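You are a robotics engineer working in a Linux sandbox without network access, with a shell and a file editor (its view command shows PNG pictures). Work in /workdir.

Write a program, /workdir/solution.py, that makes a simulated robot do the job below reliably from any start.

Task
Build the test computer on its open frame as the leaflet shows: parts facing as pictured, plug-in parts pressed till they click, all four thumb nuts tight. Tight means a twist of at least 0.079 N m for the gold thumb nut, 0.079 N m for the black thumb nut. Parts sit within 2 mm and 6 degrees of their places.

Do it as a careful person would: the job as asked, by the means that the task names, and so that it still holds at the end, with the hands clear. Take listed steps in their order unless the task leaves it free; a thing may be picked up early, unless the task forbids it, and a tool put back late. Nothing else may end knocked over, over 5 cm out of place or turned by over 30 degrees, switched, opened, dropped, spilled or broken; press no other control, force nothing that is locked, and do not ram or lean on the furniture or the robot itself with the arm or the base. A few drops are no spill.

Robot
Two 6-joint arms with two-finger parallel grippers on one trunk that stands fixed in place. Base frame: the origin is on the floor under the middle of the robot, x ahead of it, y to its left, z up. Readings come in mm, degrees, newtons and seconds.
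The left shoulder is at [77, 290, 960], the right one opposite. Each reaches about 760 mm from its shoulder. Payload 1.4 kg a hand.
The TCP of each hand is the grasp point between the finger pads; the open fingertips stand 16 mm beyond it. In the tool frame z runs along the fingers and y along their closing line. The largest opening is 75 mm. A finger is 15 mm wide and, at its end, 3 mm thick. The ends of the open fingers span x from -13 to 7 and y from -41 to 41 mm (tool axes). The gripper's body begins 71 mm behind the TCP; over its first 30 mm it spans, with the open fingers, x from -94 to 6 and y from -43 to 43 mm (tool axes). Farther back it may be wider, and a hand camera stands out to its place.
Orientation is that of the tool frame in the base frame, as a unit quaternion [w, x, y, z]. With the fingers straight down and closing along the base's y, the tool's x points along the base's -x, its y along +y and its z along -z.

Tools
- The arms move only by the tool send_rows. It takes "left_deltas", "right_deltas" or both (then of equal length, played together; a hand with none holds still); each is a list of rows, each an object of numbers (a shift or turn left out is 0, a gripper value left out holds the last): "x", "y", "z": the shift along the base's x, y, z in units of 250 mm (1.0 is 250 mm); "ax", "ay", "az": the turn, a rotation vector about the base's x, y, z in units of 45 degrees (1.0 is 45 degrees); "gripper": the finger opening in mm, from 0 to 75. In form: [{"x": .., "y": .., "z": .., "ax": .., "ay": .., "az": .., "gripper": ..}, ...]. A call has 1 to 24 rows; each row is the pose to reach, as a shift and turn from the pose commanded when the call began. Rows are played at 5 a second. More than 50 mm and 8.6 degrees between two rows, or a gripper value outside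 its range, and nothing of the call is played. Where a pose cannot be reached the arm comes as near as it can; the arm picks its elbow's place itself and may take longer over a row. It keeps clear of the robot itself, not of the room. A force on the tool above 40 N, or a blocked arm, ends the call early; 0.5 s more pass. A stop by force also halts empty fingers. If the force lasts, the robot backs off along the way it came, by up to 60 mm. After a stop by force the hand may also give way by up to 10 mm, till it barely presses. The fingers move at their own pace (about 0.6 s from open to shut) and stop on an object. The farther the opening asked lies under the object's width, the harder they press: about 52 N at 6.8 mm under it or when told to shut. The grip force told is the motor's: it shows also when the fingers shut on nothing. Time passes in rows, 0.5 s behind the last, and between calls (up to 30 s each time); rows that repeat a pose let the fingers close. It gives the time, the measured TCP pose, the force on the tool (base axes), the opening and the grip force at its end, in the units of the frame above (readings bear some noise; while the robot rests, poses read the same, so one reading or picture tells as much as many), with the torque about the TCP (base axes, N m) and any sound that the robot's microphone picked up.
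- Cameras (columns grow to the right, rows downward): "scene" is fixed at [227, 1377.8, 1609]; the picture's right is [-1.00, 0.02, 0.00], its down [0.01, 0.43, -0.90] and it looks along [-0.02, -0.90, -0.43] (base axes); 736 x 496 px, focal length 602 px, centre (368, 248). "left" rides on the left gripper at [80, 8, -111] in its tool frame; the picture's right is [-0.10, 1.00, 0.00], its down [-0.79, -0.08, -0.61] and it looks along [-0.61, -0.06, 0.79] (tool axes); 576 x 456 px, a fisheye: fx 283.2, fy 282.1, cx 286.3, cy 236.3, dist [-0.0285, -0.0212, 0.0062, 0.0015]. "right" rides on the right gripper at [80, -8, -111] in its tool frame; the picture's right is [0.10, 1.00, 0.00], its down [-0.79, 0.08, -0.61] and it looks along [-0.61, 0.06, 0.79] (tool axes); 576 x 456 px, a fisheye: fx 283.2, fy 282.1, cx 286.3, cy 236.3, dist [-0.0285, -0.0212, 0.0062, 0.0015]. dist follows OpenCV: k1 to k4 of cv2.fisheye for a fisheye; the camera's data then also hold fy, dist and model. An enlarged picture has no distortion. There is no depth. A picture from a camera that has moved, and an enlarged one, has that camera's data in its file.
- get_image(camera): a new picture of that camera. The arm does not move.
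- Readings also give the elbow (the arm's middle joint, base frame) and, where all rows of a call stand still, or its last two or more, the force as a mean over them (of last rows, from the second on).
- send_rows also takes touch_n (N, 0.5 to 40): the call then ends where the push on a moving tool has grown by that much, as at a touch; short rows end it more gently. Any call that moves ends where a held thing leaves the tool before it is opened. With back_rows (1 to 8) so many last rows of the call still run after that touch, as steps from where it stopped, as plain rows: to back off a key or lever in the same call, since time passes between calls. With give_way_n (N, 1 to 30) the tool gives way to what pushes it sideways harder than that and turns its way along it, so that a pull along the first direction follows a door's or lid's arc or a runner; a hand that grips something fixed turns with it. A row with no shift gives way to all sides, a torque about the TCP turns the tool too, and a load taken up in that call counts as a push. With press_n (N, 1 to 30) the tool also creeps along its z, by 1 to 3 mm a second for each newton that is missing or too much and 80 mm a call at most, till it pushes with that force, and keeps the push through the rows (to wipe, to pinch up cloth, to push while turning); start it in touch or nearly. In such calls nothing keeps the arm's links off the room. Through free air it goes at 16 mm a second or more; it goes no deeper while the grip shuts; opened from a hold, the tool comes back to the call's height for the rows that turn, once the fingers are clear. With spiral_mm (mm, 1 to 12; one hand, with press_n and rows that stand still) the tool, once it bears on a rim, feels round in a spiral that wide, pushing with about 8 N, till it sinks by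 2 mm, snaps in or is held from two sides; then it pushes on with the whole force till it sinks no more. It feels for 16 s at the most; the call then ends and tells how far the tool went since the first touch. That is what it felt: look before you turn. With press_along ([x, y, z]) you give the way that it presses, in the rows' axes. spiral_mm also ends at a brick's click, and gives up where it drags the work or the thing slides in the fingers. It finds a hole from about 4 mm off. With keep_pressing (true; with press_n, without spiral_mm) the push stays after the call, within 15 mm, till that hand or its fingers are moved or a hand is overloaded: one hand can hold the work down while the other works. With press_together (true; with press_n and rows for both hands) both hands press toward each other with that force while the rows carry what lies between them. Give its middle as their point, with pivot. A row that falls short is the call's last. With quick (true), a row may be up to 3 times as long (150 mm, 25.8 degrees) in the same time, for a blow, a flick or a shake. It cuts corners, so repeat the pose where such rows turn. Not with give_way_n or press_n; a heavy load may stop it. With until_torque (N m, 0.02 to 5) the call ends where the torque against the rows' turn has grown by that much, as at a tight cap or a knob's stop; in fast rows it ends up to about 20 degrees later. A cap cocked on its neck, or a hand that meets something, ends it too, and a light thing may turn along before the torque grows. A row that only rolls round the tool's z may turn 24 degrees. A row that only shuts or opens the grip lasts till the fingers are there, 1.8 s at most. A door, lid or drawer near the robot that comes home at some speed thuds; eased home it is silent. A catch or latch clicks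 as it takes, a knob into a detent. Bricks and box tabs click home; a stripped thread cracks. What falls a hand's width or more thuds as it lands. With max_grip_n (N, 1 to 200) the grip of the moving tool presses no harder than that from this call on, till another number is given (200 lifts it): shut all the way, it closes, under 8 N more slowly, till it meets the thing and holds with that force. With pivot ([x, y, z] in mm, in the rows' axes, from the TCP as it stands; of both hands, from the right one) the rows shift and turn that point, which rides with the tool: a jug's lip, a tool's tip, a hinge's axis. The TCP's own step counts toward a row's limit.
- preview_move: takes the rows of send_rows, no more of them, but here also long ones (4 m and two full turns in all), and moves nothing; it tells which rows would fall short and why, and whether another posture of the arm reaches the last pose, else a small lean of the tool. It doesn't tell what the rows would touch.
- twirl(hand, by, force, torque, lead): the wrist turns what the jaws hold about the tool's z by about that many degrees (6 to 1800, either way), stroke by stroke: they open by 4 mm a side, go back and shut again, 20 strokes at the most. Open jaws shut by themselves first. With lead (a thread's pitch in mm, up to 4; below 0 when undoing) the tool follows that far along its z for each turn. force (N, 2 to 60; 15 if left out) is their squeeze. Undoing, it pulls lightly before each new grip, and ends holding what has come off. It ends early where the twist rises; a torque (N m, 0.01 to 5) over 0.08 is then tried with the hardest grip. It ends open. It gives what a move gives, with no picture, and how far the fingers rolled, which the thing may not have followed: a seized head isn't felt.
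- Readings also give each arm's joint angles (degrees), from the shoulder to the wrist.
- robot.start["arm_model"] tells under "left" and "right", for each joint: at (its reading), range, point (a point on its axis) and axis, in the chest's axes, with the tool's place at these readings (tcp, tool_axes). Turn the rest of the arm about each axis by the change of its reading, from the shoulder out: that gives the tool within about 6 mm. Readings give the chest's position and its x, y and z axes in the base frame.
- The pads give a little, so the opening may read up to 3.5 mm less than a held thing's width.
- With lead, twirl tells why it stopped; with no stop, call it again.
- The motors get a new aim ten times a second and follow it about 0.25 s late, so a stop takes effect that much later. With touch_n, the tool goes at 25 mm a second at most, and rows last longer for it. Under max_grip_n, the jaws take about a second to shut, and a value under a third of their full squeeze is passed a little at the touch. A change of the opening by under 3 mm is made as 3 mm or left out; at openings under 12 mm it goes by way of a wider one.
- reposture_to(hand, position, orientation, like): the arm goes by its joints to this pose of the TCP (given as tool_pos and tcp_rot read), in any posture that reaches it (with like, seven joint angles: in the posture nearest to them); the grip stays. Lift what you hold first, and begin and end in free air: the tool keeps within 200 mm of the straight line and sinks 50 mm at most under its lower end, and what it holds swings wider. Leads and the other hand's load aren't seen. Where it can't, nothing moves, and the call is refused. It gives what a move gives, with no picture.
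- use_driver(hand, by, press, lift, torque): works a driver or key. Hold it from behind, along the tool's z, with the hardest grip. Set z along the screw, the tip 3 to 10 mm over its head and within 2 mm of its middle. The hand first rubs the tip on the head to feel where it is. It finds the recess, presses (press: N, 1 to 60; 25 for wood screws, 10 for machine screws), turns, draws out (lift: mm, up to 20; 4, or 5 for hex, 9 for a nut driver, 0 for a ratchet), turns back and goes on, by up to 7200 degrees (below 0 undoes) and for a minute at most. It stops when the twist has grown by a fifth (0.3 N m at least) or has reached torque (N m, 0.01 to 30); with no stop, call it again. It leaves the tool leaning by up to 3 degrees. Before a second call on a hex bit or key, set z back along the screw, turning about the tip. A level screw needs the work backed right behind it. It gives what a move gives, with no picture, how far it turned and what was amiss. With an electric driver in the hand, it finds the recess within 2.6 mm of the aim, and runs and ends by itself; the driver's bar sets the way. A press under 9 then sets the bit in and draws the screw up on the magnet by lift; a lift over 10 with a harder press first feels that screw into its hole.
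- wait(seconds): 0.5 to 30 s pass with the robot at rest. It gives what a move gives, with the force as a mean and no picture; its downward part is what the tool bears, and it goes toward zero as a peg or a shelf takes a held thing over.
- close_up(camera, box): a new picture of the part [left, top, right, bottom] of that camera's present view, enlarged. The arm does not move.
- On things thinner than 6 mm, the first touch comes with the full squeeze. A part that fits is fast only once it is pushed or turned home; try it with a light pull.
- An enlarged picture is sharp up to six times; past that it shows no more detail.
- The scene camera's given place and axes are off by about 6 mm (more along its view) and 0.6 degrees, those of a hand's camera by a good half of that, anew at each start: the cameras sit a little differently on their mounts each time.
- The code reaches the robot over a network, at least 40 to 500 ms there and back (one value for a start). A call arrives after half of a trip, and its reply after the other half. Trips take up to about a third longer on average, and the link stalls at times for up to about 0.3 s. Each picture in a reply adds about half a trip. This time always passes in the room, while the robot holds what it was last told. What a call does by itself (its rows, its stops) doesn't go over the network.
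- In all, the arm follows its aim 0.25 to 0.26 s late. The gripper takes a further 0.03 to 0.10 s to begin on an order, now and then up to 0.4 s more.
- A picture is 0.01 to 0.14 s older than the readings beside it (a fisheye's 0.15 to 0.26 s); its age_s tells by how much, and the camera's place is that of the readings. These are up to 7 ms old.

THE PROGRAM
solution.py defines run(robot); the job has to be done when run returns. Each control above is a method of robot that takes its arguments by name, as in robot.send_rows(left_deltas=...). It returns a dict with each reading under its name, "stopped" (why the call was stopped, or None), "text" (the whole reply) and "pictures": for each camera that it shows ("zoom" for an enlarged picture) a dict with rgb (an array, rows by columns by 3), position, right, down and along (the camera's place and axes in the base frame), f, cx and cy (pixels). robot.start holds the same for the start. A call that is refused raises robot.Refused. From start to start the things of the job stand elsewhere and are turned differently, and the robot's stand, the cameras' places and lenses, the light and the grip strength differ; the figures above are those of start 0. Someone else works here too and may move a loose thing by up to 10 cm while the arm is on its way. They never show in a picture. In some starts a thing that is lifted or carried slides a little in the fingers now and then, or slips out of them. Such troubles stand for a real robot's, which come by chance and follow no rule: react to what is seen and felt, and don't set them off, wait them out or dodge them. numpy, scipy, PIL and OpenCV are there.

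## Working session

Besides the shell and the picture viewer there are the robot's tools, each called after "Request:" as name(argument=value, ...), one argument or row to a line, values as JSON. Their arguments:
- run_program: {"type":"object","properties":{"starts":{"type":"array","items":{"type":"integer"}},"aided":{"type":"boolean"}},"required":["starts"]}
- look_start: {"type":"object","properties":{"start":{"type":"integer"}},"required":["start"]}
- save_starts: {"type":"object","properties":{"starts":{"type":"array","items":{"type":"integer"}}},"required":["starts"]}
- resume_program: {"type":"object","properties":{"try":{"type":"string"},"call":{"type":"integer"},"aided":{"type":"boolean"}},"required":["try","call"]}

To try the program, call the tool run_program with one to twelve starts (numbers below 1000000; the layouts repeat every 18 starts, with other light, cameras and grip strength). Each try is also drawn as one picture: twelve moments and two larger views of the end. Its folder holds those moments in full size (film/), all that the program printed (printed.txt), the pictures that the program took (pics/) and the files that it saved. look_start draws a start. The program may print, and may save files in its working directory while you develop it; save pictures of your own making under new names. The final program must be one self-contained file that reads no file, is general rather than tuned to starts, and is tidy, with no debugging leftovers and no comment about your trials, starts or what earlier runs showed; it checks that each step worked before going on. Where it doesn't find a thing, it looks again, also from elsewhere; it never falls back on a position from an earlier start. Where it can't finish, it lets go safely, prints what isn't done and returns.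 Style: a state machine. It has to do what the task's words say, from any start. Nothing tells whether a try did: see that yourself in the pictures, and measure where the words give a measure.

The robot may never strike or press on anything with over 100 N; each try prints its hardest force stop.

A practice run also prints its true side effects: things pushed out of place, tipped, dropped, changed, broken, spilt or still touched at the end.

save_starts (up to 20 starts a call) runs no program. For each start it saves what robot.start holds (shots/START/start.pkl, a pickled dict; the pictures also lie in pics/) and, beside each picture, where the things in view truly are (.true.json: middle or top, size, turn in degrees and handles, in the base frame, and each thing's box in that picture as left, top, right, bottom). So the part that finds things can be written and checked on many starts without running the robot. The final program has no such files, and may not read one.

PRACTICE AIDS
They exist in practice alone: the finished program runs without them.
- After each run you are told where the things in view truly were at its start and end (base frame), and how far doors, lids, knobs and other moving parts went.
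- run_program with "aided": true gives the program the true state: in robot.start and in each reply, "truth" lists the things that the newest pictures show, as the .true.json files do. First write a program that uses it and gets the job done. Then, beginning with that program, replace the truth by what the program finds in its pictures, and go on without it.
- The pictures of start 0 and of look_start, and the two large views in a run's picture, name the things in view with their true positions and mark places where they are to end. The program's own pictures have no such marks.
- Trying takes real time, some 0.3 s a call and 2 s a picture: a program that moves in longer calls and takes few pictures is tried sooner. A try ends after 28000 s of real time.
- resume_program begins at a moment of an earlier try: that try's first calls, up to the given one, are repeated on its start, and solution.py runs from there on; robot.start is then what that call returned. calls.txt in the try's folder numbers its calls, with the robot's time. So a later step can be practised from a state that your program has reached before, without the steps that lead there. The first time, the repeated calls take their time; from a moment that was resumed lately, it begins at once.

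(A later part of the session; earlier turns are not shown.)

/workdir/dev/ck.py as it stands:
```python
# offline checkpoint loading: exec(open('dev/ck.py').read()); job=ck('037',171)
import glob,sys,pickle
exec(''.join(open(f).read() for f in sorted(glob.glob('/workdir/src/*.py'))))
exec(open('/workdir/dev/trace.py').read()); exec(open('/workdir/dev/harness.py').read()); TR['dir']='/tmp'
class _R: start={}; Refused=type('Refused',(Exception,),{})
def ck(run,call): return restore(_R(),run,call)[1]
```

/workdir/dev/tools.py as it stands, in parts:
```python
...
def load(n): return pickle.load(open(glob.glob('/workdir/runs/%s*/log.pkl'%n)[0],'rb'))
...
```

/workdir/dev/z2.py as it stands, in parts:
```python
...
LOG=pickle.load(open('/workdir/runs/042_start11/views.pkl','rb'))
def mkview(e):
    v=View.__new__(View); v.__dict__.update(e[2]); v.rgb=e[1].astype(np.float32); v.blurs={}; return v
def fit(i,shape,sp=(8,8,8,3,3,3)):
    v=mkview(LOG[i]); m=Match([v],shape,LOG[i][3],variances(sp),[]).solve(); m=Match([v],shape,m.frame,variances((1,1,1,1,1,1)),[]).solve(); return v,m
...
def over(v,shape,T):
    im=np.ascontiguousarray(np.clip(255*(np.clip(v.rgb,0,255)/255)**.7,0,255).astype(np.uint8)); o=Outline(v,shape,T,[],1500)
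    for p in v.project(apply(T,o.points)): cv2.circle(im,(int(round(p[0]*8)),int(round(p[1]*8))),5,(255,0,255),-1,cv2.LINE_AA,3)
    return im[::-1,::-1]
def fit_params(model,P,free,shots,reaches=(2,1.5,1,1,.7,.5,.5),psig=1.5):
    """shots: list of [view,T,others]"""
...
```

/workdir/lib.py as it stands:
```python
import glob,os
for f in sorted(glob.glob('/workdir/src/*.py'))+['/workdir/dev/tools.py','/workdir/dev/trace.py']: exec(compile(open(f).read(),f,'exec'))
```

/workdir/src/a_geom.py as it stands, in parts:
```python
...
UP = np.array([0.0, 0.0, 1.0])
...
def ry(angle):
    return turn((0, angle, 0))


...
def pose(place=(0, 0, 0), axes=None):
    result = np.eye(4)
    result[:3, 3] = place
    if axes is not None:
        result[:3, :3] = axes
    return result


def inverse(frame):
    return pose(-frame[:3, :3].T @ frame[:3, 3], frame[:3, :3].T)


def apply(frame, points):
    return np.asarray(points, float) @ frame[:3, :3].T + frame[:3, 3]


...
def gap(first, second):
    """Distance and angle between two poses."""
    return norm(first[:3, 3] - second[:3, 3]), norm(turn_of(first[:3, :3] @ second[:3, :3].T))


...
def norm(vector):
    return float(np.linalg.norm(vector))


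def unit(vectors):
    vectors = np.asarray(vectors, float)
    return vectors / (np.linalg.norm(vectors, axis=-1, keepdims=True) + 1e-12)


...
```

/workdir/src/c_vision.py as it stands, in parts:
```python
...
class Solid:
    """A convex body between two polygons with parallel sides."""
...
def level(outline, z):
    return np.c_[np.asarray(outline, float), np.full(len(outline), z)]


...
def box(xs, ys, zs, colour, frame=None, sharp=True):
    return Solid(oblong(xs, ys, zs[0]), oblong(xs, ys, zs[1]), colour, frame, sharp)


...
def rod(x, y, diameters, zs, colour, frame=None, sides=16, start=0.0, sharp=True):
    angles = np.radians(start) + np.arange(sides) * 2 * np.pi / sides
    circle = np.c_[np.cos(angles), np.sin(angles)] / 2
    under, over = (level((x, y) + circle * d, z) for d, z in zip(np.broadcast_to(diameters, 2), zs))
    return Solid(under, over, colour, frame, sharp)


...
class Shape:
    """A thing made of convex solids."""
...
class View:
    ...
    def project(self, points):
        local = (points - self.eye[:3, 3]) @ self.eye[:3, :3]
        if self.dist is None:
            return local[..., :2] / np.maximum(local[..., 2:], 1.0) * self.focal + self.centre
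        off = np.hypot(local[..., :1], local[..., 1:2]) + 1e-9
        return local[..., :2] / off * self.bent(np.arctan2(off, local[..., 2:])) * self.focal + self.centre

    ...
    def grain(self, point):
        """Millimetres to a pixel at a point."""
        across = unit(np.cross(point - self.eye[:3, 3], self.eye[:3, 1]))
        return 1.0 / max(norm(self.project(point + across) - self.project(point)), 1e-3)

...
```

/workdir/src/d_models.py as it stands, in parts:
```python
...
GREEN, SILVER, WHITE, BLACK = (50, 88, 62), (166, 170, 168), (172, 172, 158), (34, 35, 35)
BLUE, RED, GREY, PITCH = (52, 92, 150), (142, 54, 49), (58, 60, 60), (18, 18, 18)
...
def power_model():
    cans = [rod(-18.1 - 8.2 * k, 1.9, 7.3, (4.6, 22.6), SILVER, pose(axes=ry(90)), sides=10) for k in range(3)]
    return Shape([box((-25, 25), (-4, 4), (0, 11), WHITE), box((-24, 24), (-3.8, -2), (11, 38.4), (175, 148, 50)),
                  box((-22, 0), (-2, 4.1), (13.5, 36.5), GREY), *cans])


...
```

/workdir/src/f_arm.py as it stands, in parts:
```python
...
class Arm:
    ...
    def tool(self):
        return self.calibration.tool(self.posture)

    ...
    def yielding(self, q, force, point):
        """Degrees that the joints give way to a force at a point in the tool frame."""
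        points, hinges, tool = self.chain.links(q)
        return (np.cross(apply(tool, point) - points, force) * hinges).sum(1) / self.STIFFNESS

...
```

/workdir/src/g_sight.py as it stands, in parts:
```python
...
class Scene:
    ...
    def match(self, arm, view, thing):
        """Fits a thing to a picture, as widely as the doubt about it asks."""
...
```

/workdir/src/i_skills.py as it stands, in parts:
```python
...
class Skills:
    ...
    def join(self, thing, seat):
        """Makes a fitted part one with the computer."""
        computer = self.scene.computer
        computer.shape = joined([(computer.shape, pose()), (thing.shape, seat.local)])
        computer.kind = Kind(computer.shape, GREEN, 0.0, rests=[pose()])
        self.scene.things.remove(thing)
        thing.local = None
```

Request:
run_program(
  starts=[7],
)

```text
start 7: the program ran to its end; ended at 138 s after 64 calls; force stops 0; side effects: none; picture: runs/044_start7/film.png
truly, at the start (base frame, mm): open test frame middle [629.0, 186.0, 756.0], turned -81.0 degrees; bare mainboard middle [615.0, 445.0, 776.0], turned -90.0 degrees; desktop processor middle [465.0, 501.0, 758.0], turned -90.0 degrees; contact frame middle [475.0, 408.0, 759.0], turned -89.0 degrees; gold thumb nut middle [472.0, 283.0, 747.0], turned 124.0 degrees; black thumb nut middle [484.0, 238.0, 747.0], turned 176.0 degrees; purple memory module middle [449.0, -60.0, 760.0], turned -90.0 degrees; gold thumb nut middle [392.0, 433.0, 747.0], turned -131.0 degrees; black thumb nut middle [440.0, 205.0, 747.0], turned -49.0 degrees; purple memory module middle [490.0, -60.0, 760.0], turned -90.0 degrees; chipset heat sink middle [412.0, 83.0, 749.0], turned 3.0 degrees; start button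 module middle [414.0, -208.0, 748.0], turned 95.0 degrees; plug-in power module middle [470.0, -177.0, 763.0], turned -90.0 degrees; tower cooler middle [579.0, -35.0, 774.0], turned -103.0 degrees; cooler fan middle [524.0, -262.0, 755.0], turned -127.0 degrees; slim graphics card middle [615.0, -180.0, 783.0], turned -90.0 degrees
truly, at the end (base frame, mm): open test frame middle [629.0, 186.0, 756.0], turned -81.0 degrees; bare mainboard middle [615.0, 445.0, 776.0], turned -90.0 degrees; desktop processor middle [465.0, 501.0, 758.0], turned -90.0 degrees; contact frame middle [475.0, 408.0, 759.0], turned -89.0 degrees; gold thumb nut middle [472.0, 283.0, 747.0], turned 124.0 degrees; black thumb nut middle [484.0, 238.0, 747.0], turned 176.0 degrees; purple memory module middle [449.0, -60.0, 760.0], turned -90.0 degrees; gold thumb nut middle [392.0, 433.0, 747.0], turned -131.0 degrees; black thumb nut middle [440.0, 205.0, 747.0], turned -49.0 degrees; purple memory module middle [490.0, -60.0, 760.0], turned -90.0 degrees; chipset heat sink middle [412.0, 83.0, 749.0], turned 3.0 degrees; start button module middle [414.0, -208.0, 748.0], turned 95.0 degrees; plug-in power module middle [470.0, -177.0, 763.0], turned -90.0 degrees; tower cooler middle [579.0, -35.0, 774.0], turned -103.0 degrees; cooler fan middle [524.0, -262.0, 755.0], turned -127.0 degrees; slim graphics card middle [615.0, -180.0, 783.0], turned -90.0 degrees
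blocked (hand on something outside); the commanded pose is now the measured one
t: 104.2
left_tool_pos: [424.3, 146.1, 758.7]
left_tcp_rot: [-0.1, 0.199, 0.975, 0.022]
left_ft_force: [-0.5, 0.0, 0.7]
left_moment: [0.01, 0.05, 0.02]
left_gripper_width: 0.0
left_gripper_force: 43.0
left_joint angles: [23.0, 62.6, 0.0, 63.6, 65.5, 90.2, -0.1]
left_elbow: [294.0, 200.0, 1080.9]
right_tool_pos: [274.3, -445.9, 1020.6]
right_tcp_rot: [-0.001, 0.001, 1.0, -0.005]
right_ft_force: [-0
   #53 send_rows [] stopped in row 13 (left hand): the force on the tool changed by as much as was asked; the commanded pose now lies on the row's line, as far along as the tool got []
--- pitch 0 roll 90 q [ 27.  49.  87.  44.  90. -84.]
touch 0 F [ 0.1 -0.5  0.3] lag [-0. -0.  0. -0.  0. -0.] gap [0.2 0. ] [0. 0. 0.] tip [458.5 144.3 738. ] None
push 6 F [ 0.9 -0.4  6.8] lag [ 0.   1.6  0.9 -0.2 -1.3  0. ] gap [19.4  2.7] [-12.   2. -15.] tip [458.  144.  736.9] None
push 14 F [-0.2  0.7 13.8] lag [-0.   4.   2.  -0.5 -3.3 -0.1] gap [46.   6.4] [-29.   4. -36.] tip [457.  143.3 735.8] None
push 20 F [-0.6  0.1 19.7] lag [-0.   5.6  3.  -0.9 -4.9  0. ] gap [66.   9.1] [-42.   6. -50.] tip [456.6 143.3 734.8] None
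push 25 F [-0.2  0.7 25. ] lag [-0.   7.3  3.  -0.8 -6.1 -0.1] gap [80.5 11.4] [-52.   7. -61.] tip [454.4 144.  733.3] None
push 29 F [ 0.2 -0.4 28.8] lag [-0.   8.   4.3 -1.6 -7.1 -0. ] gap [92.8 12.8] [-62.   9. -69.] tip [453.2 144.1 731.3] None
push 32 F [-1.3  0.7 30.8] lag [ 0.   9.   4.  -1.3 -7.8 -0.2] gap [99.9 14. ] [-67.   9. -74.] tip [451.4 144.9 728.2] None
push 35 F [-1.5  0.7 34.5] lag [-0.   9.9  5.  -2.3 -8.6 -0.3] gap [111.3  15.2] [-75.  10. -82.] tip [451.2 145.1 727.7] None
   #62 send_rows [] stopped in row 4 (left hand): the arm was blocked (hand on something outside); the commanded pose is now the measured one []
push 38 F [0.1 0.8 4. ] lag [ -0.1  12.    5.4  -3.1 -10.9  -0.3] gap [130.4  17.9] [-86.   9. -98.] tip [455.5 148.1 737.3] stopped in row 4 (left hand): the arm was blocked (hand on something outside); the commanded pose is now the measured one
t: 134.2
left_tool_pos: [455.6, 147.6, 753.3]
left_tcp_rot: [-0.013, 0.828, 0.561, 0.006]
left_ft_force: [0.1, 0.8, 4.0]
left_moment: [0.02, -0.01, -0.02]
left_gripper_width: 0.0
left_gripper_force: 42.8
left_joint angles: [27.5, 49.3, 0.0, 88.2, 43.5, 91.3, -84.2]
left_elbow: [254.9, 198.0, 1131.9]
right_tool_pos: [274.3, -445.9, 1020.6]
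right_tcp_rot: [-0.001, 0.001, 1.0, -0.005]
right_ft_force:
```

```bash
cd /workdir && grep -E "^---|^push (2[59]|3.|4.)|^press_n|^relaxed|^stopped" runs/044_start7/printed.txt | cut -c1-210; cat /tmp/top.txt | cut -c1-100 | head -24
```

```text
--- pitch 0 roll 0 q [22. 56. 75. 50. 90.  0.]
push 25 F [-1.1  0.9 24.2] lag [-0.   6.9  3.6 -6.7 -0.1 -0. ] gap [67.2  3.7] [-22.   9. -63.] tip [449.5 145.5 736.4] None
push 29 F [-0.8  0.1 29.8] lag [-0.1  8.2  3.8 -7.7 -0.2 -0. ] gap [77.9  4.3] [-26.  10. -73.] tip [449.1 145.4 735.8] None
push 32 F [ 0.1 -0.6 31.5] lag [ 0.   8.8  3.9 -8.5 -0.   0. ] gap [83.1  4.2] [-27.  11. -78.] tip [446.4 146.1 733.1] None
push 35 F [ 0.6 -0.4 33.5] lag [-0.   9.5  4.4 -9.7 -0.1 -0. ] gap [90.2  4.2] [-29.  12. -85.] tip [445.  146.5 730.2] None
push 38 F [0.4 1.7 1.6] lag [  0.   11.5   5.1 -13.9  -0.1   0.2] gap [107.3   2.7] [ -27.   10. -104.] tip [438.5 149.7 739.4] stopped in row 6 (left hand): the arm was blocked (hand on something outside); the
press_n 30 F [-3.2  1.5 25.8] lag [-0.1 -1.2  1.3 -0.7 -0.1  0. ] gap [3.9 0.6] [-0.  1.  4.] tip [444.5 147.2 736.4] None
press_n 30 F [-3.3  1.2 30.1] lag [-0.  -1.6  1.9 -1.2 -0.1  0.1] gap [4.3 1. ] [-1.  0.  4.] tip [444.6 147.4 736. ] None
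press_n 30 F [-4.2  0.5 30. ] lag [-0.  -1.6  1.9 -1.2 -0.1  0.1] gap [4.4 1. ] [-1.  0.  4.] tip [444.6 147.4 735.9] None
relaxed 0 F [ 0.7 -1.4 -0.3] lag [-0.1  0.5  0.  -0.8 -0.1 -0. ] gap [4.8 0.3] [ 2.  0. -5.] tip [443.  147.1 740.5] None
--- pitch 14 roll 0 q [22. 43. 98. 25. 90.  0.]
push 25 F [ 0.7 -0.4 23.9] lag [-0.   7.   3.5  2.4 -0.2 -0. ] gap [84.2 12.9] [-60.  24. -54.] tip [446.3 146.3 735.9] None
push 29 F [-0.1 -0.1 28.5] lag [-0.1  7.8  4.3  2.6 -0.2  0.1] gap [95.8 14.7] [-70.  28. -59.] tip [444.4 146.6 732.7] None
push 32 F [ 0.   0.3 31.8] lag [ 0.   8.9  4.6  2.6 -0.3  0.1] gap [105.6  16.1] [-78.  30. -65.] tip [443.4 147.5 731. ] None
push 35 F [-0.2 -0.1 34.4] lag [ 0.   9.8  5.1  2.6 -0.3 -0. ] gap [116.   17.5] [-86.  33. -71.] tip [443.2 147.7 730.6] None
push 38 F [-1.1  1.2  4.5] lag [-0.1 11.6  6.3  2.7 -0.4 -0. ] gap [137.8  20.6] [-101.   40.  -85.] tip [451.  144.1 739.6] stopped in row 4 (left hand): the arm was blocked (hand on something outside); the co
--- pitch -10 roll 0 q [23. 63. 62. 65. 90. -0.]
push 25 F [-2.5  0.6 24.4] lag [ -0.1   6.8   2.6 -12.1  -0.   -0. ] gap [69.1  2.7] [  4.  -1. -69.] tip [431.4 142.3 737.8] None
push 29 F [ 0.1 -0.1 28. ] lag [  0.1   7.9   3.  -14.    0.1   0.1] gap [80.4  3.1] [  4.  -2. -80.] tip [431.5 142.4 737.3] None
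push 32 F [-0.7  0.4 32.9] lag [ -0.    9.    2.9 -15.1  -0.1  -0. ] gap [88.3  3.2] [  3.  -2. -88.] tip [431.6 142.6 736.6] None
push 35 F [-2.3  0.2 33.8] lag [  0.    8.9   4.  -17.1  -0.1   0.1] gap [92.9  4.1] [  3.  -2. -93.] tip [430.1 143.7 732.8] None
push 38 F [-0.5  0.   0.7] lag [ -0.   11.4   3.6 -21.6  -0.2   0. ] gap [115.7   6.6] [  12.   -5. -115.] tip [421.3 147.4 743. ] stopped in row 6 (left hand): the arm was blocked (hand on something outside); 
--- pitch 0 roll 90 q [ 27.  49.  87.  44.  90. -84.]
push 25 F [-0.2  0.7 25. ] lag [-0.   7.3  3.  -0.8 -6.1 -0.1] gap [80.5 11.4] [-52.   7. -61.] tip [454.4 144.  733.3] None
push 29 F [ 0.2 -0.4 28.8] lag [-0.   8.   4.3 -1.6 -7.1 -0. ] gap [92.8 12.8] [-62.   9. -69.] tip [453.2 144.1 731.3] None
push 32 F [-1.3  0.7 30.8] lag [ 0.   9.   4.  -1.3 -7.8 -0.2] gap [99.9 14. ] [-67.   9. -74.] tip [451.4 144.9 728.2] None
push 35 F [-1.5  0.7 34.5] lag [-0.   9.9  5.  -2.3 -8.6 -0.3] gap [111.3  15.2] [-75.  10. -82.] tip [451.2 145.1 727.7] None
push 38 F [0.1 0.8 4. ] lag [ -0.1  12.    5.4  -3.1 -10.9  -0.3] gap [130.4  17.9] [-86.   9. -98.] tip [455.5 148.1 737.3] stopped in row 4 (left hand): the arm was blocked (hand on something outside); the co
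```

```bash
cd /workdir && grep -n -B5 "blocked" runs/043_start*/printed.txt | cut -c1-220 | grep -v "meas" | head -40; cat /tmp/top.txt | head; cat > /tmp/t.py <<'EOF'
exec(open('/workdir/dev/ck.py').read())
import re
for run in ('043_start4','043_start11'):
    L=open('/workdir/runs/%s/printed.txt'%run).read().split('\n')
    print([l for l in L if l.startswith('== checkpoint') and ('cooler' in l)])
EOF
python3 /tmp/t.py
```

```text
runs/043_start11/printed.txt-369-hover [-0.17  0.42] 4.73 5.06 [ 0.12 -0.23  0.46 -0.41  0.4  -0.14]
runs/043_start11/printed.txt-370-lower [0.09 0.82] [1.75 1.85] [ 0.  -0.8  1.3] 
runs/043_start11/printed.txt-371-lower [0.68 0.14] [1.66 1.79] [-2.2 -1.2  4.2] 
runs/043_start11/printed.txt-372-bear 6 [-0.35  0.03] [0.84 0.85] [0.2 0.8 2.9] 
runs/043_start11/printed.txt-373-bear 12 [-1.57 -1.07] [-0.75 -0.45] [-0.3  0.5 10.3] 
--
runs/043_start11/printed.txt-383-hover [0.27 0.  ] 6.92 7.09 [ 0.09  0.2  -0.34  0.52  0.2   0.05]
runs/043_start11/printed.txt-384-lower [0.24 0.25] [1.83 1.88] [-1.8 -1.6  0.3] 
runs/043_start11/printed.txt-385-lower [0.42 0.39] [1.61 1.84] [-1.4 -0.2  4.3] 
runs/043_start11/printed.txt-386-bear 6 [-1.31  0.22] [0.82 1.19] [ 1.1 -0.3  4.6] 
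runs/043_start11/printed.txt-387-bear 12 [-2.43  0.07] [-0.46  0.17] [0.3 0.1 9.9] 
--
runs/043_start4/printed.txt-286-lower [-0.63 -0.32] [1.89 2.08] [-1.  -0.8  0.4] 
runs/043_start4/printed.txt-287-lower [-1.32 -0.43] [1.54 1.67] [-1.6 -2.6  0.5] 
runs/043_start4/printed.txt-288-bear 6 [-0.56  1.3 ] [-0.07  0.1 ] [-1.2  0.3  4.1] 
runs/043_start4/printed.txt-289-bear 12 [1.14 2.87] [-2.78 -2.39] [-0.6  0.6  9.4] 
runs/043_start4/printed.txt-290-bear 18 [2.68 3.46] [-5.11 -4.51] [-0.1  1.3 15.9] 
--
runs/043_start4/printed.txt-303-bear 4.0 [-0.37  0.34] [0.65 0.7 ] [-1.2 -0.8  1.9] 
runs/043_start4/printed.txt-304-lower [-0.84 -1.24] [1.09 1.17] [-1.1 -1.3  4.9] 
runs/043_start4/printed.txt-305-bear 6 [ 0.37 -0.3 ] [-0.16 -0.08] [0.5 0.1 4.5] 
runs/043_start4/printed.txt-306-bear 12 [1.9  1.04] [-2.62 -2.24] [ 0.3  2.  12.6] 
runs/043_start4/printed.txt-307-bear 18 [3.13 2.49] [-4.97 -4.31] [ 0.7  0.9 16.7] 
--
runs/043_start4/printed.txt-332-bear 4.0 [-0.98  1.11] [0.81 0.9 ] [-1.2 -1.   0.6] 
runs/043_start4/printed.txt-333-lower [-0.67 -0.13] [1.08 1.1 ] [-0.5 -1.7  0.3] 
runs/043_start4/printed.txt-334-bear 6 [-0.27  0.84] [-0.4  -0.27] [-0.6  0.4  6.2] 
runs/043_start4/printed.txt-335-bear 12 [0.8  2.55] [-2.91 -2.43] [-0.1 -0.2 11.6] 
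runs/043_start4/printed.txt-336-bear 18 [1.99 3.49] [-5.28 -4.64] [ 0.7  1.8 16.8] 
['== checkpoint 1327 pick cooler t=3043 real=4606', '== checkpoint 1340 hand_over cooler t=3076 real=4638', '== checkpoint 1355 deliver cooler t=3116 real=4693', '== checkpoint 1372 check cooler t=3155 real=4774', '== checkpoint 1374 recover cooler t=3156 real=4778', '== checkpoint 1376 search cooler t=3162 real=4781', '== checkpoint 1383 search cooler t=3170 real=4797', '== checkpoint 1385 search cooler t=3180 real=4803']
[]
```

```bash
cd /workdir && grep -n -A32 "checkpoint 1355" runs/043_start4/printed.txt | cut -c1-200 | grep -v "meas" | tail -22; grep -n -A3 "^1371 \|^1370 \|^1369 " runs/043_start4/calls.txt | cut -c1-200 | head
```

```text
939-lower [-0.09 -0.6 ] [3.17 3.18] [-0.5  0.2 -0.5] 
940-bear 4.0 [-0.47  0.64] [1.8  2.08] [ 1.7 -0.1  0.8] 
941-lower [ 0.52 -0.78] [1.97 2.19] [-0.1 -0.2  0. ] 
942-bear 6 [-0.42  0.23] [0.92 0.95] [-0.4  0.   2.7] 
943-bear 12 [-1.34  2.46] [-0.78 -0.45] [0.5 0.1 9.1] 
944-bear 18 [-2.69  3.66] [-2.57 -1.84] [-0.4  0.2 15.8] 
945-bear 23 [-3.93  3.51] [-3.99 -3.17] [-0.6  0.8 18.5] 
946-bear 27 [-7.09  4.85] [-6.54 -5.22] [ 0.3 -0.1 23.2] 
947-== checkpoint 1372 check cooler t=3155 real=4774
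950-inspect [-2.7  -0.28] 1.57 2.49
951-Trouble in 'check': the cooler does not sit right
952-== checkpoint 1374 recover cooler t=3156 real=4778
953-!!!! GIVING UP cooler
954-== checkpoint 1376 search cooler t=3162 real=4781
955-333 iden black nut     BAD q0.31 s0.24 c0.39 n63 su1.5 tw[-2.5  5.8 -3.5 -0.1  0.  -0.8] @[373.8 109.6 766.7]
956-334 iden black nut     BAD q0.33 s0.26 c0.42 n98 su3.0 tw[ -3.9   4.6  -0.8  -0.   -0.1 -10.5] @[373.7 108.5 769.4]
957-== checkpoint 1383 search cooler t=3170 real=4797
958-== checkpoint 1385 search cooler t=3180 real=4803
959-choose button pick left 32.25 29.4 [ 0.2  -0.68 -0.71] [618.92  -4.78 747.88]
960-== checkpoint 1391 pick button t=3184 real=4814
962-choose button
963-== checkpoint 1394 coax button t=3196 real=4821
1369:1369 3149.2 s send_rows
1370:1370 3150.9 s send_rows
1371:1371 3152.1 s send_rows
1372-1372 3155.0 s send_rows
1373-1373 3156.4 s send_rows
1374-1374 3156.8 s close_up
```

```bash
cd /workdir && grep -n -B2 -A1 "was blocked" runs/043_start*/printed.txt | cut -c1-200 | grep -v "meas" | head -30
```

```text
runs/043_start11/printed.txt-372-bear 6 [-0.35  0.03] [0.84 0.85] [0.2 0.8 2.9] 
runs/043_start11/printed.txt-373-bear 12 [-1.57 -1.07] [-0.75 -0.45] [-0.3  0.5 10.3] 
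runs/043_start11/printed.txt-376-== checkpoint 478 recover heat sink t=1068 real=1503
--
runs/043_start11/printed.txt-386-bear 6 [-1.31  0.22] [0.82 1.19] [ 1.1 -0.3  4.6] 
runs/043_start11/printed.txt-387-bear 12 [-2.43  0.07] [-0.46  0.17] [0.3 0.1 9.9] 
runs/043_start11/printed.txt-390-== checkpoint 490 recover heat sink t=1091 real=1543
--
runs/043_start4/printed.txt-289-bear 12 [1.14 2.87] [-2.78 -2.39] [-0.6  0.6  9.4] 
runs/043_start4/printed.txt-290-bear 18 [2.68 3.46] [-5.11 -4.51] [-0.1  1.3 15.9] 
runs/043_start4/printed.txt-293-== checkpoint 461 recover heat sink t=1006 real=1246
--
runs/043_start4/printed.txt-306-bear 12 [1.9  1.04] [-2.62 -2.24] [ 0.3  2.  12.6] 
runs/043_start4/printed.txt-307-bear 18 [3.13 2.49] [-4.97 -4.31] [ 0.7  0.9 16.7] 
runs/043_start4/printed.txt-310-== checkpoint 476 recover heat sink t=1038 real=1298
--
runs/043_start4/printed.txt-335-bear 12 [0.8  2.55] [-2.91 -2.43] [-0.1 -0.2 11.6] 
runs/043_start4/printed.txt-336-bear 18 [1.99 3.49] [-5.28 -4.64] [ 0.7  1.8 16.8] 
runs/043_start4/printed.txt-339-== checkpoint 511 recover heat sink t=1118 real=1396
```

```bash
cd /workdir && sed -n '374,375p' runs/043_start11/printed.txt | cut -c1-250; sed -n '291,292p' runs/043_start4/printed.txt | cut -c1-250; cat > /tmp/t.py <<'EOF'
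exec(open('/workdir/dev/ck.py').read())
for run,c,f in (('043_start11',478,18),('043_start4',461,23),('043_start4',476,23)):
    job=ck(run,c); A=[a for a in job.arms if a.load][0]; q=A.posture.q; t=A.load
    y=A.yielding(q,-f*UP,apply(t.local,(0,0,0))); c=A.chain.tool(q+y); T=A.chain.tool(q)
    print(run,q.round(0),y.round(1),np.round(gap(c,T),1),(c-T)[:3,3].round(0), 'ax',T[:3,2],T[:3,1], 'toolframe',(inverse(T)@c)[:3,3].round(0))
A=job.arms[0]
for q,f in (([22,56,75,50,90,0],35),([22,56,75,50,90,0],38),([22,43,98,25,90,0],35),([22,43,98,25,90,0],37),([23,63,62,65,90,0],35),([23,63,62,65,90,0],38),([27,49,87,44,90,-84],35),([27,49,87,44,90,-84],37)):
    q=np.array(q,float); y=A.yielding(q,-f*UP,np.array([0,0,16.])); c=A.chain.tool(q+y); T=A.chain.tool(q); print(f,y.round(1),np.round(gap(c,T),1),(c-T)[:3,3].round(0),(inverse(T)@c)[:3,3].round(0))
EOF
python3 /tmp/t.py
```

```text
   #477 send_rows [] stopped in row 6 (right hand): the arm was blocked; the commanded pose is now the measured one []
Trouble in 'deliver': the right arm was stopped: stopped in row 6 (right hand): the arm was blocked; the commanded pose is now the measured one
   #460 send_rows [] stopped in row 6 (right hand): the arm was blocked; the commanded pose is now the measured one []
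Trouble in 'deliver': the right arm was stopped: stopped in row 6 (right hand): the arm was blocked; the commanded pose is now the measured one
043_start11 [ 48.  46.  93.   6. 116.  30.] [ 0.   6.5  4.  10.9 -5.1  0.2] [126.8  21.9] [-74. -61. -82.] ax [ 0.66  0.08 -0.75] [-0.17  0.99 -0.04] toolframe [118. -45.   7.]
043_start4 [ 46.  57.  63.  31.  70. -35.] [ 0.   9.1  5.5 12.1  4.7  0.1] [161.7  27.2] [ -72.  -94. -110.] ax [ 0.06  0.56 -0.83] [-1.    0.08 -0.02] toolframe [143.  67.  34.]
043_start4 [ 46.  57.  63.  32.  71. -34.] [ 0.   9.1  5.5 11.9  4.5  0.1] [160.7  27. ] [ -71.  -93. -110.] ax [ 0.07  0.55 -0.83] [-1.    0.09 -0.02] toolframe [143.  65.  35.]
35 [ 0.   9.9  4.4 -9.7  0.   0. ] [92.8  4.6] [-30.  12. -87.] [31.  0. 88.]
38 [  0.   10.7   4.8 -10.6   0.    0. ] [100.8   5. ] [-33.  13. -94.] [34. -0. 95.]
35 [ 0.  10.   5.5  3.9  0.  -0. ] [123.8  19.4] [-92.  37. -74.] [114.  -0.  48.]
37 [ 0.  10.6  5.8  4.1  0.  -0. ] [130.5  20.5] [-98.  39. -77.] [121.   0.  49.]
35 [  0.    9.6   3.7 -17.6   0.    0. ] [98.4  4.3] [  6.  -3. -98.] [-24.   0.  95.]
38 [  0.   10.4   4.  -19.1   0.    0. ] [106.6   4.7] [   6.   -3. -106.] [-25.   0. 104.]
35 [ 0.  10.2  5.2 -0.9 -8.8  0. ] [118.4  17. ] [-81.  12. -86.] [-18. -80.  86.]
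37 [ 0.  10.8  5.5 -1.  -9.3  0. ] [125.   17.9] [-86.  13. -90.] [-19. -85.  90.]
```

```bash
cd /workdir
cat > /tmp/t.py <<'EOF'
exec(open('/workdir/dev/z2.py').read())
for i,e in enumerate(LOG):
    v=mkview(e); T=e[3]; s=(inverse(T)@v.eye)[:3,3]; print(i,e[0],e[1].shape,unit(s).round(2),round(norm(s)),round(v.grain(T[:3,3]),2))
EOF
python3 /tmp/t.py; ls runs/043_start4/pics | head -5; ls runs/043_start4/pics | wc -l
```

```text
0 power module (576, 576, 3) [-0.7  -0.04  0.72] 165 0.17
1 power module (576, 576, 3) [-0.25  0.93  0.25] 251 0.18
2 power module (576, 576, 3) [0.94 0.25 0.25] 250 0.18
3 memory (576, 576, 3) [ 0.05 -0.51  0.86] 150 0.38
4 memory (576, 576, 3) [-0.62  0.75  0.24] 250 0.27
5 memory (576, 576, 3) [-0.75 -0.62  0.23] 248 0.3
6 card (576, 576, 3) [-0.64  0.    0.77] 183 0.45
7 card (576, 576, 3) [-0.24  0.92  0.31] 262 0.4
8 card (576, 576, 3) [0.91 0.26 0.32] 257 0.29
9 drive (576, 576, 3) [-0.64 -0.03  0.76] 208 0.34
10 drive (576, 576, 3) [-0.24  0.9   0.36] 260 0.29
11 drive (576, 576, 3) [0.9  0.24 0.36] 259 0.32
000_left.json
000_left.png
000_right.json
000_right.png
000_scene.json
1452
```

```bash
cd /workdir && cat > /tmp/t.py <<'EOF'
exec(open('/workdir/dev/z2.py').read())
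sh=power_model(); ims=[]
for i in (0,1,2):
    v,m=fit(i,sh); print(i,m.support,m.twist.round(1)); im=over(v,sh,m.frame); p=v.project(apply(m.frame,sh.corners)); lo=np.clip(p.min(0)-25,0,575).astype(int); hi=np.clip(p.max(0)+25,0,575).astype(int)
    raw=np.clip(255*(np.clip(v.rgb,0,255)/255)**.7,0,255).astype(np.uint8)
    a=im[::-1,::-1][lo[1]:hi[1],lo[0]:hi[0]][::-1,::-1]; b=raw[lo[1]:hi[1],lo[0]:hi[0]][::-1,::-1]
    k=400/a.shape[0]; ims.append(np.vstack([cv2.resize(x,None,fx=k,fy=k,interpolation=cv2.INTER_CUBIC)[:399] for x in (b,a)]))
cv2.imwrite('/tmp/a.png',np.hstack(ims)[...,::-1])
EOF
python3 /tmp/t.py
```

```text
0 0.49444103992690003 [-0.1 -0.   0.1 -0.  -0.1 -0. ]
1 0.4590246797516103 [ 0.  -0.1 -0.   0.  -0.1  0.3]
2 0.587017892440564 [-0. -0.  0. -0. -0. -0.]
```

View /tmp/a.png

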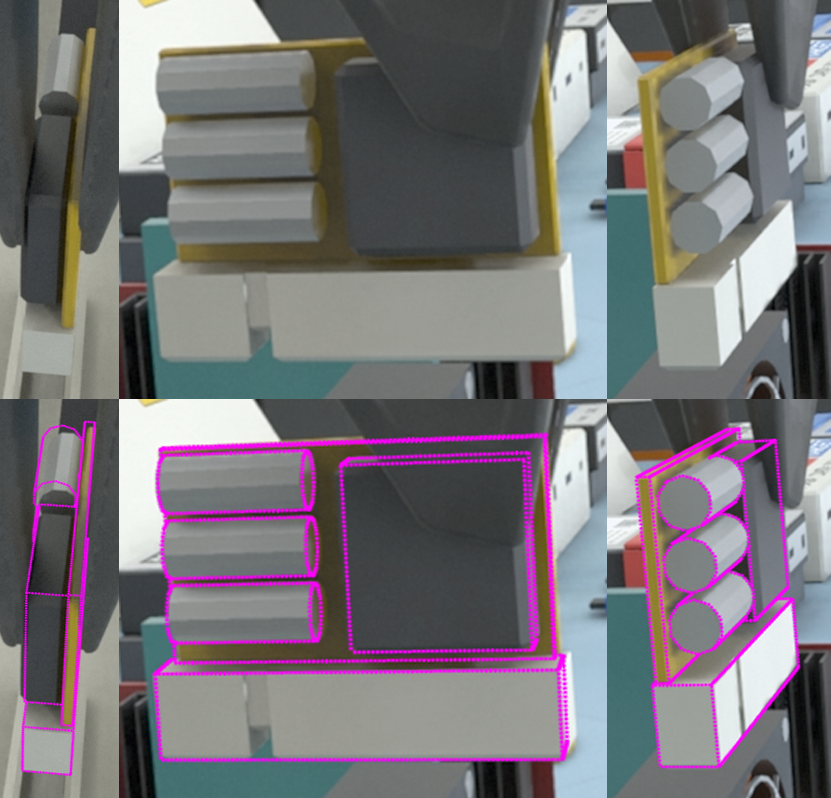

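```bash
cd /workdir && cat > /tmp/t.py <<'EOF'
exec(open('/workdir/dev/z2.py').read())
def power(P):
    g=lambda k:P[k]
    cans=[rod(-g('cz')-g('cp')*k,g('cy'),g('cd'),(g('c0'),g('c1')),SILVER,pose(axes=ry(90)),sides=10,start=P['st']) for k in range(3)]
    x0,x1,z0,z1,c=g('x0'),g('x1'),g('z0'),g('z1'),g('ch')
    ring=[(x0+c,z0),(x1-c,z0),(x1,z0+c),(x1,z1-c),(x1-c,z1),(x0+c,z1),(x0,z1-c),(x0,z0+c)]
    choke=Solid(*(level(ring,y)[:,[0,2,1]] for y in (g('p1'),g('ky'))),GREY)
    return Shape([box((-25,25),(-4,4),(0,g('h')),WHITE),box((-g('pl'),g('pl')),(g('p0'),g('p1')),(g('h'),g('top')),(175,148,50)),choke,*cans,
       box((g('n0'),g('n1')),(-4.02,4.02),(0,g('nh')),(110,110,100))])
P=dict(cz=18.1,cp=8.2,cy=1.9,cd=7.3,c0=4.6,c1=22.6,x0=-22,x1=1,z0=13.,z1=36.5,ch=1.5,p0=-3.8,p1=-2,ky=4.1,h=11,pl=24,top=38.4,st=0,n0=11,n1=14,nh=10)
shots=[]
for i in (0,1,2):
    v,m=fit(i,power(P)); shots.append([v,m.frame,[]])
free='cz cp cy cd c0 c1 x0 x1 z0 z1 ch p0 p1 ky h pl top n0 n1'.split()
for st in (0,18):
    P['st']=st; Q=fit_params(power,P,free,[list(s) for s in shots],psig=.8)
P['st']=0; Q=fit_params(power,P,free,shots,psig=.8)
ims=[]
for i,(v,T,_) in enumerate(shots):
    sh=power(Q); im=over(v,sh,T); p=v.project(apply(T,sh.corners)); lo=np.clip(p.min(0)-25,0,575).astype(int); hi=np.clip(p.max(0)+25,0,575).astype(int)
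    a=im[::-1,::-1][lo[1]:hi[1],lo[0]:hi[0]][::-1,::-1]; k=500/a.shape[0]; ims.append(cv2.resize(a,None,fx=k,fy=k,interpolation=cv2.INTER_CUBIC)[:499])
cv2.imwrite('/tmp/a.png',np.hstack(ims)[...,::-1])
ims=[]
for i,n in ((3,memory_model),(4,memory_model),(5,memory_model),(6,card_model),(7,card_model),(8,card_model)):
    v,m=fit(i,n()); print(i,round(m.support,2)); ims.append(over(v,n(),m.frame))
cv2.imwrite('/tmp/b.png',np.vstack([np.hstack(ims[:3]),np.hstack(ims[3:])])[...,::-1])
EOF
python3 /tmp/t.py; python3 - <<'EOF'
import json,glob
for f in glob.glob('/workdir/shots/7/*.true.json')[:1]:
    d=json.load(open(f)); d=d if isinstance(d,list) else d.get('things',d)
    for t in d:
        if any(k in t['name'] for k in('power','memory','card','drive')): print({k:v for k,v in t.items() if k!='box'})
EOF
```

```text
cz=17.8(0.1) cp=8.2(0.0) cy=1.6(0.0) cd=7.3(0.0) c0=4.3(0.1) c1=22.2(0.1) x0=-21.1(0.1) x1=2.6(0.1) z0=11.1(0.1) z1=36.3(0.1) ch=1.0(0.1) p0=-4.1(0.0) p1=-2.2(0.0) ky=4.3(0.0) h=10.9(0.0) pl=23.8(0.0) top=37.8(0.1) n0=10.5(0.1) n1=13.3(0.1) [0.45 0.55 0.57]
cz=18.0(0.1) cp=8.2(0.0) cy=1.7(0.0) cd=7.4(0.0) c0=5.2(0.1) c1=22.6(0.1) x0=-24.0(0.1) x1=3.1(0.1) z0=11.1(0.1) z1=36.6(0.1) ch=1.7(0.1) p0=-4.1(0.1) p1=-2.3(0.0) ky=4.0(0.0) h=11.0(0.0) pl=24.3(0.1) top=38.3(0.1) n0=10.6(0.1) n1=13.4(0.1) [0.46 0.53 0.59]
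cz=17.8(0.1) cp=8.2(0.0) cy=1.6(0.0) cd=7.3(0.0) c0=4.3(0.1) c1=22.2(0.1) x0=-21.1(0.1) x1=2.6(0.1) z0=11.1(0.1) z1=36.3(0.1) ch=1.0(0.1) p0=-4.1(0.0) p1=-2.2(0.0) ky=4.3(0.0) h=10.9(0.0) pl=23.8(0.0) top=37.8(0.1) n0=10.5(0.1) n1=13.3(0.1) [0.45 0.55 0.57]
3 0.65
4 0.7
5 0.66
6 0.58
7 0.52
8 0.68
```

View /tmp/b.png

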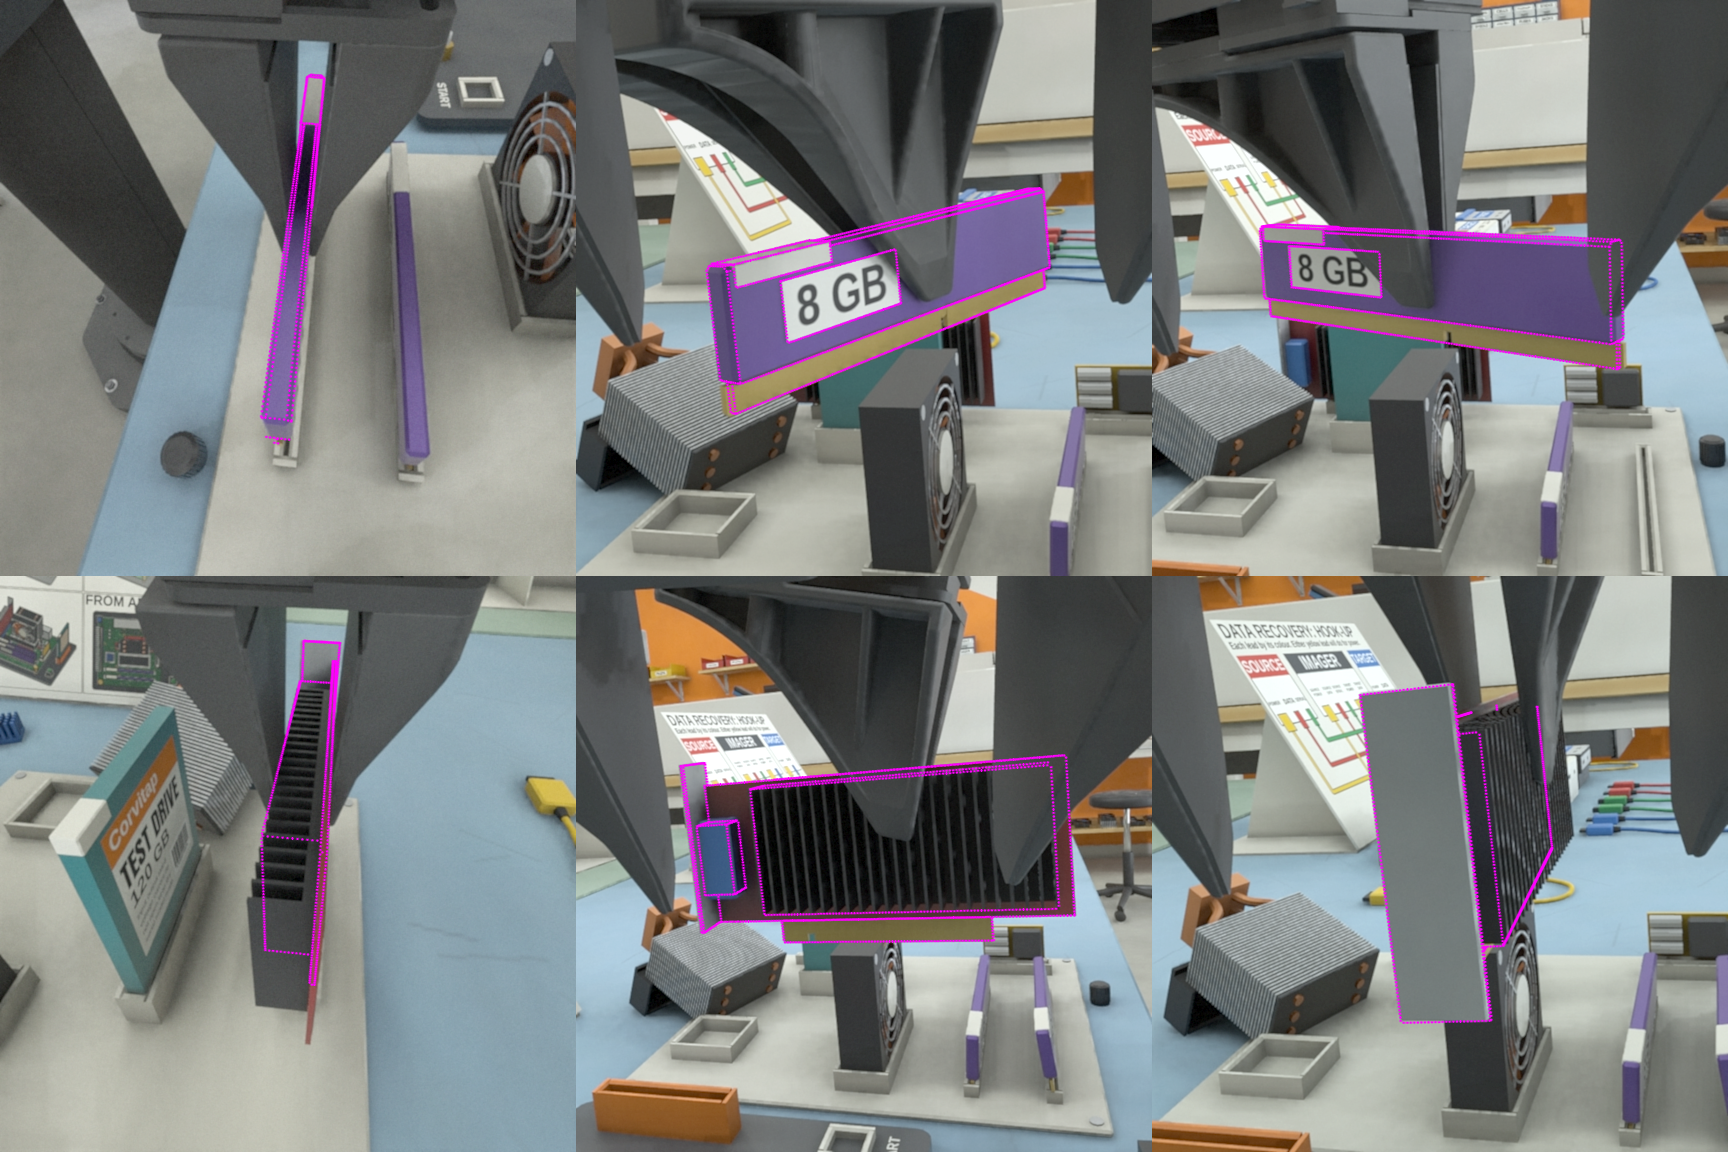

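```bash
cd /workdir && python3 - <<'EOF'
import re,glob,collections
D=collections.defaultdict(list)
for f in sorted(glob.glob('runs/0[34]*/printed.txt')):
    for l in open(f):
        m=re.match(r'\d+ meas (.{13}) (ok |BAD) q([\d.]+)',l)
        if m: D[m.group(1).strip()].append(float(m.group(3)))
import numpy as np
for k,v in D.items():
    h=np.histogram(v,[0,.15,.2,.25,.3,.35,.4,.45,.5,.55,.6,.7,1])[0]; print('%-14s'%k,' '.join('%3d'%x for x in h))
print(' '*14,' '.join('%3d'%x for x in (0,15,20,25,30,35,40,45,50,55,60,70)))
EOF
grep -h -E "meas (cooler|fan) +BAD" runs/04*/printed.txt | cut -c1-60 | head -20; cat dev/sim.py | head -70
```

```text
frame            1   1   1   2   0   0   1   0   9  55 153  43
gold nut         0   0   0   1   3  19  11  11   5   7  27  13
processor        0   0   0   0   0   0   0   0   0   0  10  45
contact frame    0   0   0   0   0   0   0   0   0   0   0  21
heat sink        1   0   0   0   0   0   0   1   2   7  18  11
power module     1   2   0   0   1   0   6   7  17   6   4   2
fingers          0   0   0   0   0   0   0   0   0   0   1  12
tray             0   0   0   0   0   0   0   0   0   1  14  18
mainboard        0   0   0   0   0   0   0   0   0   0  21   5
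fan              3   0   1   0   0   0   0   0   0   0   0   5
black nut        0   0   0   0   1   2   6   7  11  15  28   3
cooler           5   1   0   0   0   1   0   1   1   1   4   3
memory           5   0   7   0   1   7   7   1  35  30  15   8
card             0   0   0   0   0   0   0   1   1   1   4   1
drive            0   0   0   0   0   0   1   2  11   3   3   4
button           0   0   0   0   0   0   0   0   0   3  19   5
                 0  15  20  25  30  35  40  45  50  55  60  70
022 meas cooler        BAD q0.08 s0.06 c0.09 n548 su2.0 tw[ 
014 meas cooler        BAD q0.19 s0.16 c0.24 n425 su2.9 tw[ 
015 meas fan           BAD q0.09 s0.07 c0.13 n524 su1.7 tw[-
021 meas cooler        BAD q0.08 s0.07 c0.10 n547 su2.2 tw[ 
024 meas fan           BAD q0.11 s0.07 c0.18 n467 su0.5 tw[-
034 meas cooler        BAD q0.13 s0.10 c0.16 n555 su1.0 tw[-
044 meas cooler        BAD q0.52 s0.54 c0.50 n415 su2.0 tw[-
196 meas cooler        BAD q0.47 s0.47 c0.46 n416 su0.8 tw[ 
215 meas cooler        BAD q0.39 s0.42 c0.37 n371 su3.6 tw[1
"""ideal execution of the whole plan in a true layout: sim.py N.. """
exec(open('/workdir/lib.py').read())
import json,sys
TR['quiet']=True
NAMES={'bare mainboard':'mainboard','black thumb nut':'black nut','gold thumb nut':'gold nut','chipset heat sink':'heat sink','contact frame':'contact frame','cooler fan':'fan','open test frame':'frame','start button module':'button','tower cooler':'cooler'}
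MORE={4:[('gold nut',621,83)],6:[('gold nut',627,28),('gold nut',635,197)],8:[('gold nut',748,117),('black nut',735,46)]}
def truth(s):
    seen={}
    for c in ('scene','left','right'):
        for t in json.load(open(f'/workdir/shots/{s}/pics/000_{c}.true.json'))['things']: seen[(t['name'],tuple(t['centre']))]=t
    return list(seen.values())
class R0:
    Refused=type('Refused',(Exception,),{})
def world(s):
    R=R0(); R.start=pickle.load(open(f'/workdir/shots/{s}/start.pkl','rb')); job=Job(R); S=job.scene; T=truth(s)
    B=[t for t in T if 'mainboard' in t['name']][0]['centre']; Z=np.zeros((6,6))
    S.bench.put(pose((B[0],B[1],740)),Z)
    for th,(n,st,_) in zip(S.things,STORED): th.put(S.bench.pose@st,Z)
    for t in T:
        n=NAMES.get(t['name'])
        if n in(None,'mainboard'): continue
        th=[x for x in S.named(n) if x.local is None or 'nut' not in n]
        if not th: continue
        th=th[0]; A=rz(t['yaw']+90)@ry(-t['tilt']); mid=(-16,0,53) if n=='cooler' else th.shape.middle
        P=pose(np.array(t['centre'])-A@mid,A)
        if n=='frame' or 'nut' in n or n=='heat sink': P[2,3]=740 if t['centre'][2]-t['size'][2]/2<742 else 744
        th.put(P,Z)
    for n,x,y in MORE.get(s,()):
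        th=[x for x in S.named(n) if x.local is None]
        if th: th[0].put(pose((x,y,740)),Z)
    k=0
    for th in S.things:
        if th.local is None: print('  (missing',th.name,')'); th.put(pose((B[0]-150+40*k,B[1]+135,740))@th.kind.rests[0],Z); k+=1
    for a in S.arms: a.oriented=True; a.goal=a.resting.copy(); a.posture.q=a.resting.copy(); a.opening=75.
    job.state='choose'; job.lookouts=99
    return job
def at(arm,tool): arm.goal=within_range(arm.calibration.exact(tool)); arm.posture.q=arm.goal.copy()
def desc(arm,tool):
    q=arm.calibration.exact(tool); return '%s%.0f/%.0f'%(arm.side[0],(180-lean(tool))*(-1 if tool[2,0]>0.02 else 1),q[2])
def play(job,verbose=True,only=None):
    S=job.scene; K=job.skills; Z=np.zeros((6,6)); out=[]; n=0
    def goto(arm,tool,opening=None):
        o=S.arms[arm is S.arms[0]]
        if opening is not None: arm.opening=opening
        if o.load is None: o.goal=o.resting.copy(); o.posture.q=o.resting.copy()
        K.planner.way(arm,within_range(arm.calibration.exact(tool))); at(arm,tool)
    while job.steps and n<400:
        st,m,th=job.state,job.move,job.thing; n+=1
        try:
            if st in('choose','arrange','coax'):
                t=time.time(); job.state=getattr(job,st)(); t=time.time()-t
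                if t>8: out.append('[%s %.0fs]'%(st,t))
                continue
            job.state='choose'
            if st=='pick':
                goto(m.arm,raised(th.pose@m.grasp,K.headroom(th,m.grasp)),75.); out.append('\n  %s(%.0f): pick w%.0f %s'%(th.name,m.cost,m.width,desc(m.arm,th.pose@m.grasp)))
                at(m.arm,raised(th.pose@m.grasp,35)); th.put(inverse(m.grasp),Z,m.arm); th.width=m.arm.opening=m.width; m.arm.load=th
            elif st=='put_down' or st=='deliver' and isinstance(job.goal,Aside):
                goto(m.arm,raised(m.place,22)@m.grasp); out.append('down@%d,%d l%.0f %s'%(*m.place[:2,3],lean(m.place),desc(m.arm,m.place@m.grasp))); th.put(m.place,Z); m.arm.load=None; at(m.arm,raised(m.place@m.grasp,50))
            elif st=='hand_over':
                g=th.hand; goto(g,m.place@inverse(th.local)); out.append('over %s -> w%.0f %s'%(desc(g,m.place@inverse(th.local)),m.width,desc(m.arm,m.place@m.grasp)))
                goto(m.arm,m.place@m.grasp@pose((0,0,-55)),m.opening); at(m.arm,m.place@m.grasp); g.load=None; th.put(inverse(m.grasp),Z,m.arm); m.arm.load=th; th.width=m.arm.opening=m.width
                at(g,g.tool@pose((0,0,-55))); K.planner.way(g,g.resting); g.goal=g.resting.copy(); g.posture.q=g.resting.copy()
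            elif st=='deliver':
                seat=job.goal; seat.local=inverse(S.computer.pose)@m.place; goto(m.arm,raised(m.place,seat.rim+16)@m.grasp); out.append('SEAT %s gap%.0f'%(desc(m.arm,m.place@m.grasp),(m.opening-m.width)/2))
                th.put(m.place,Z); m.arm.load=None; at(m.arm,raised(m.place@m.grasp,50))
                if seat.screwed: e,a=K.strokes(m.arm,th,seat); out.append('stroke%d tilt%.0f'%(a,180-lean(e)))
                elif len(seat.forces)!=1:
                    try: a,g,o=K.planner.prod(th); out.append('prod '+desc(a,th.pose@g))
                    except Trouble: out.append('NOPROD')
```

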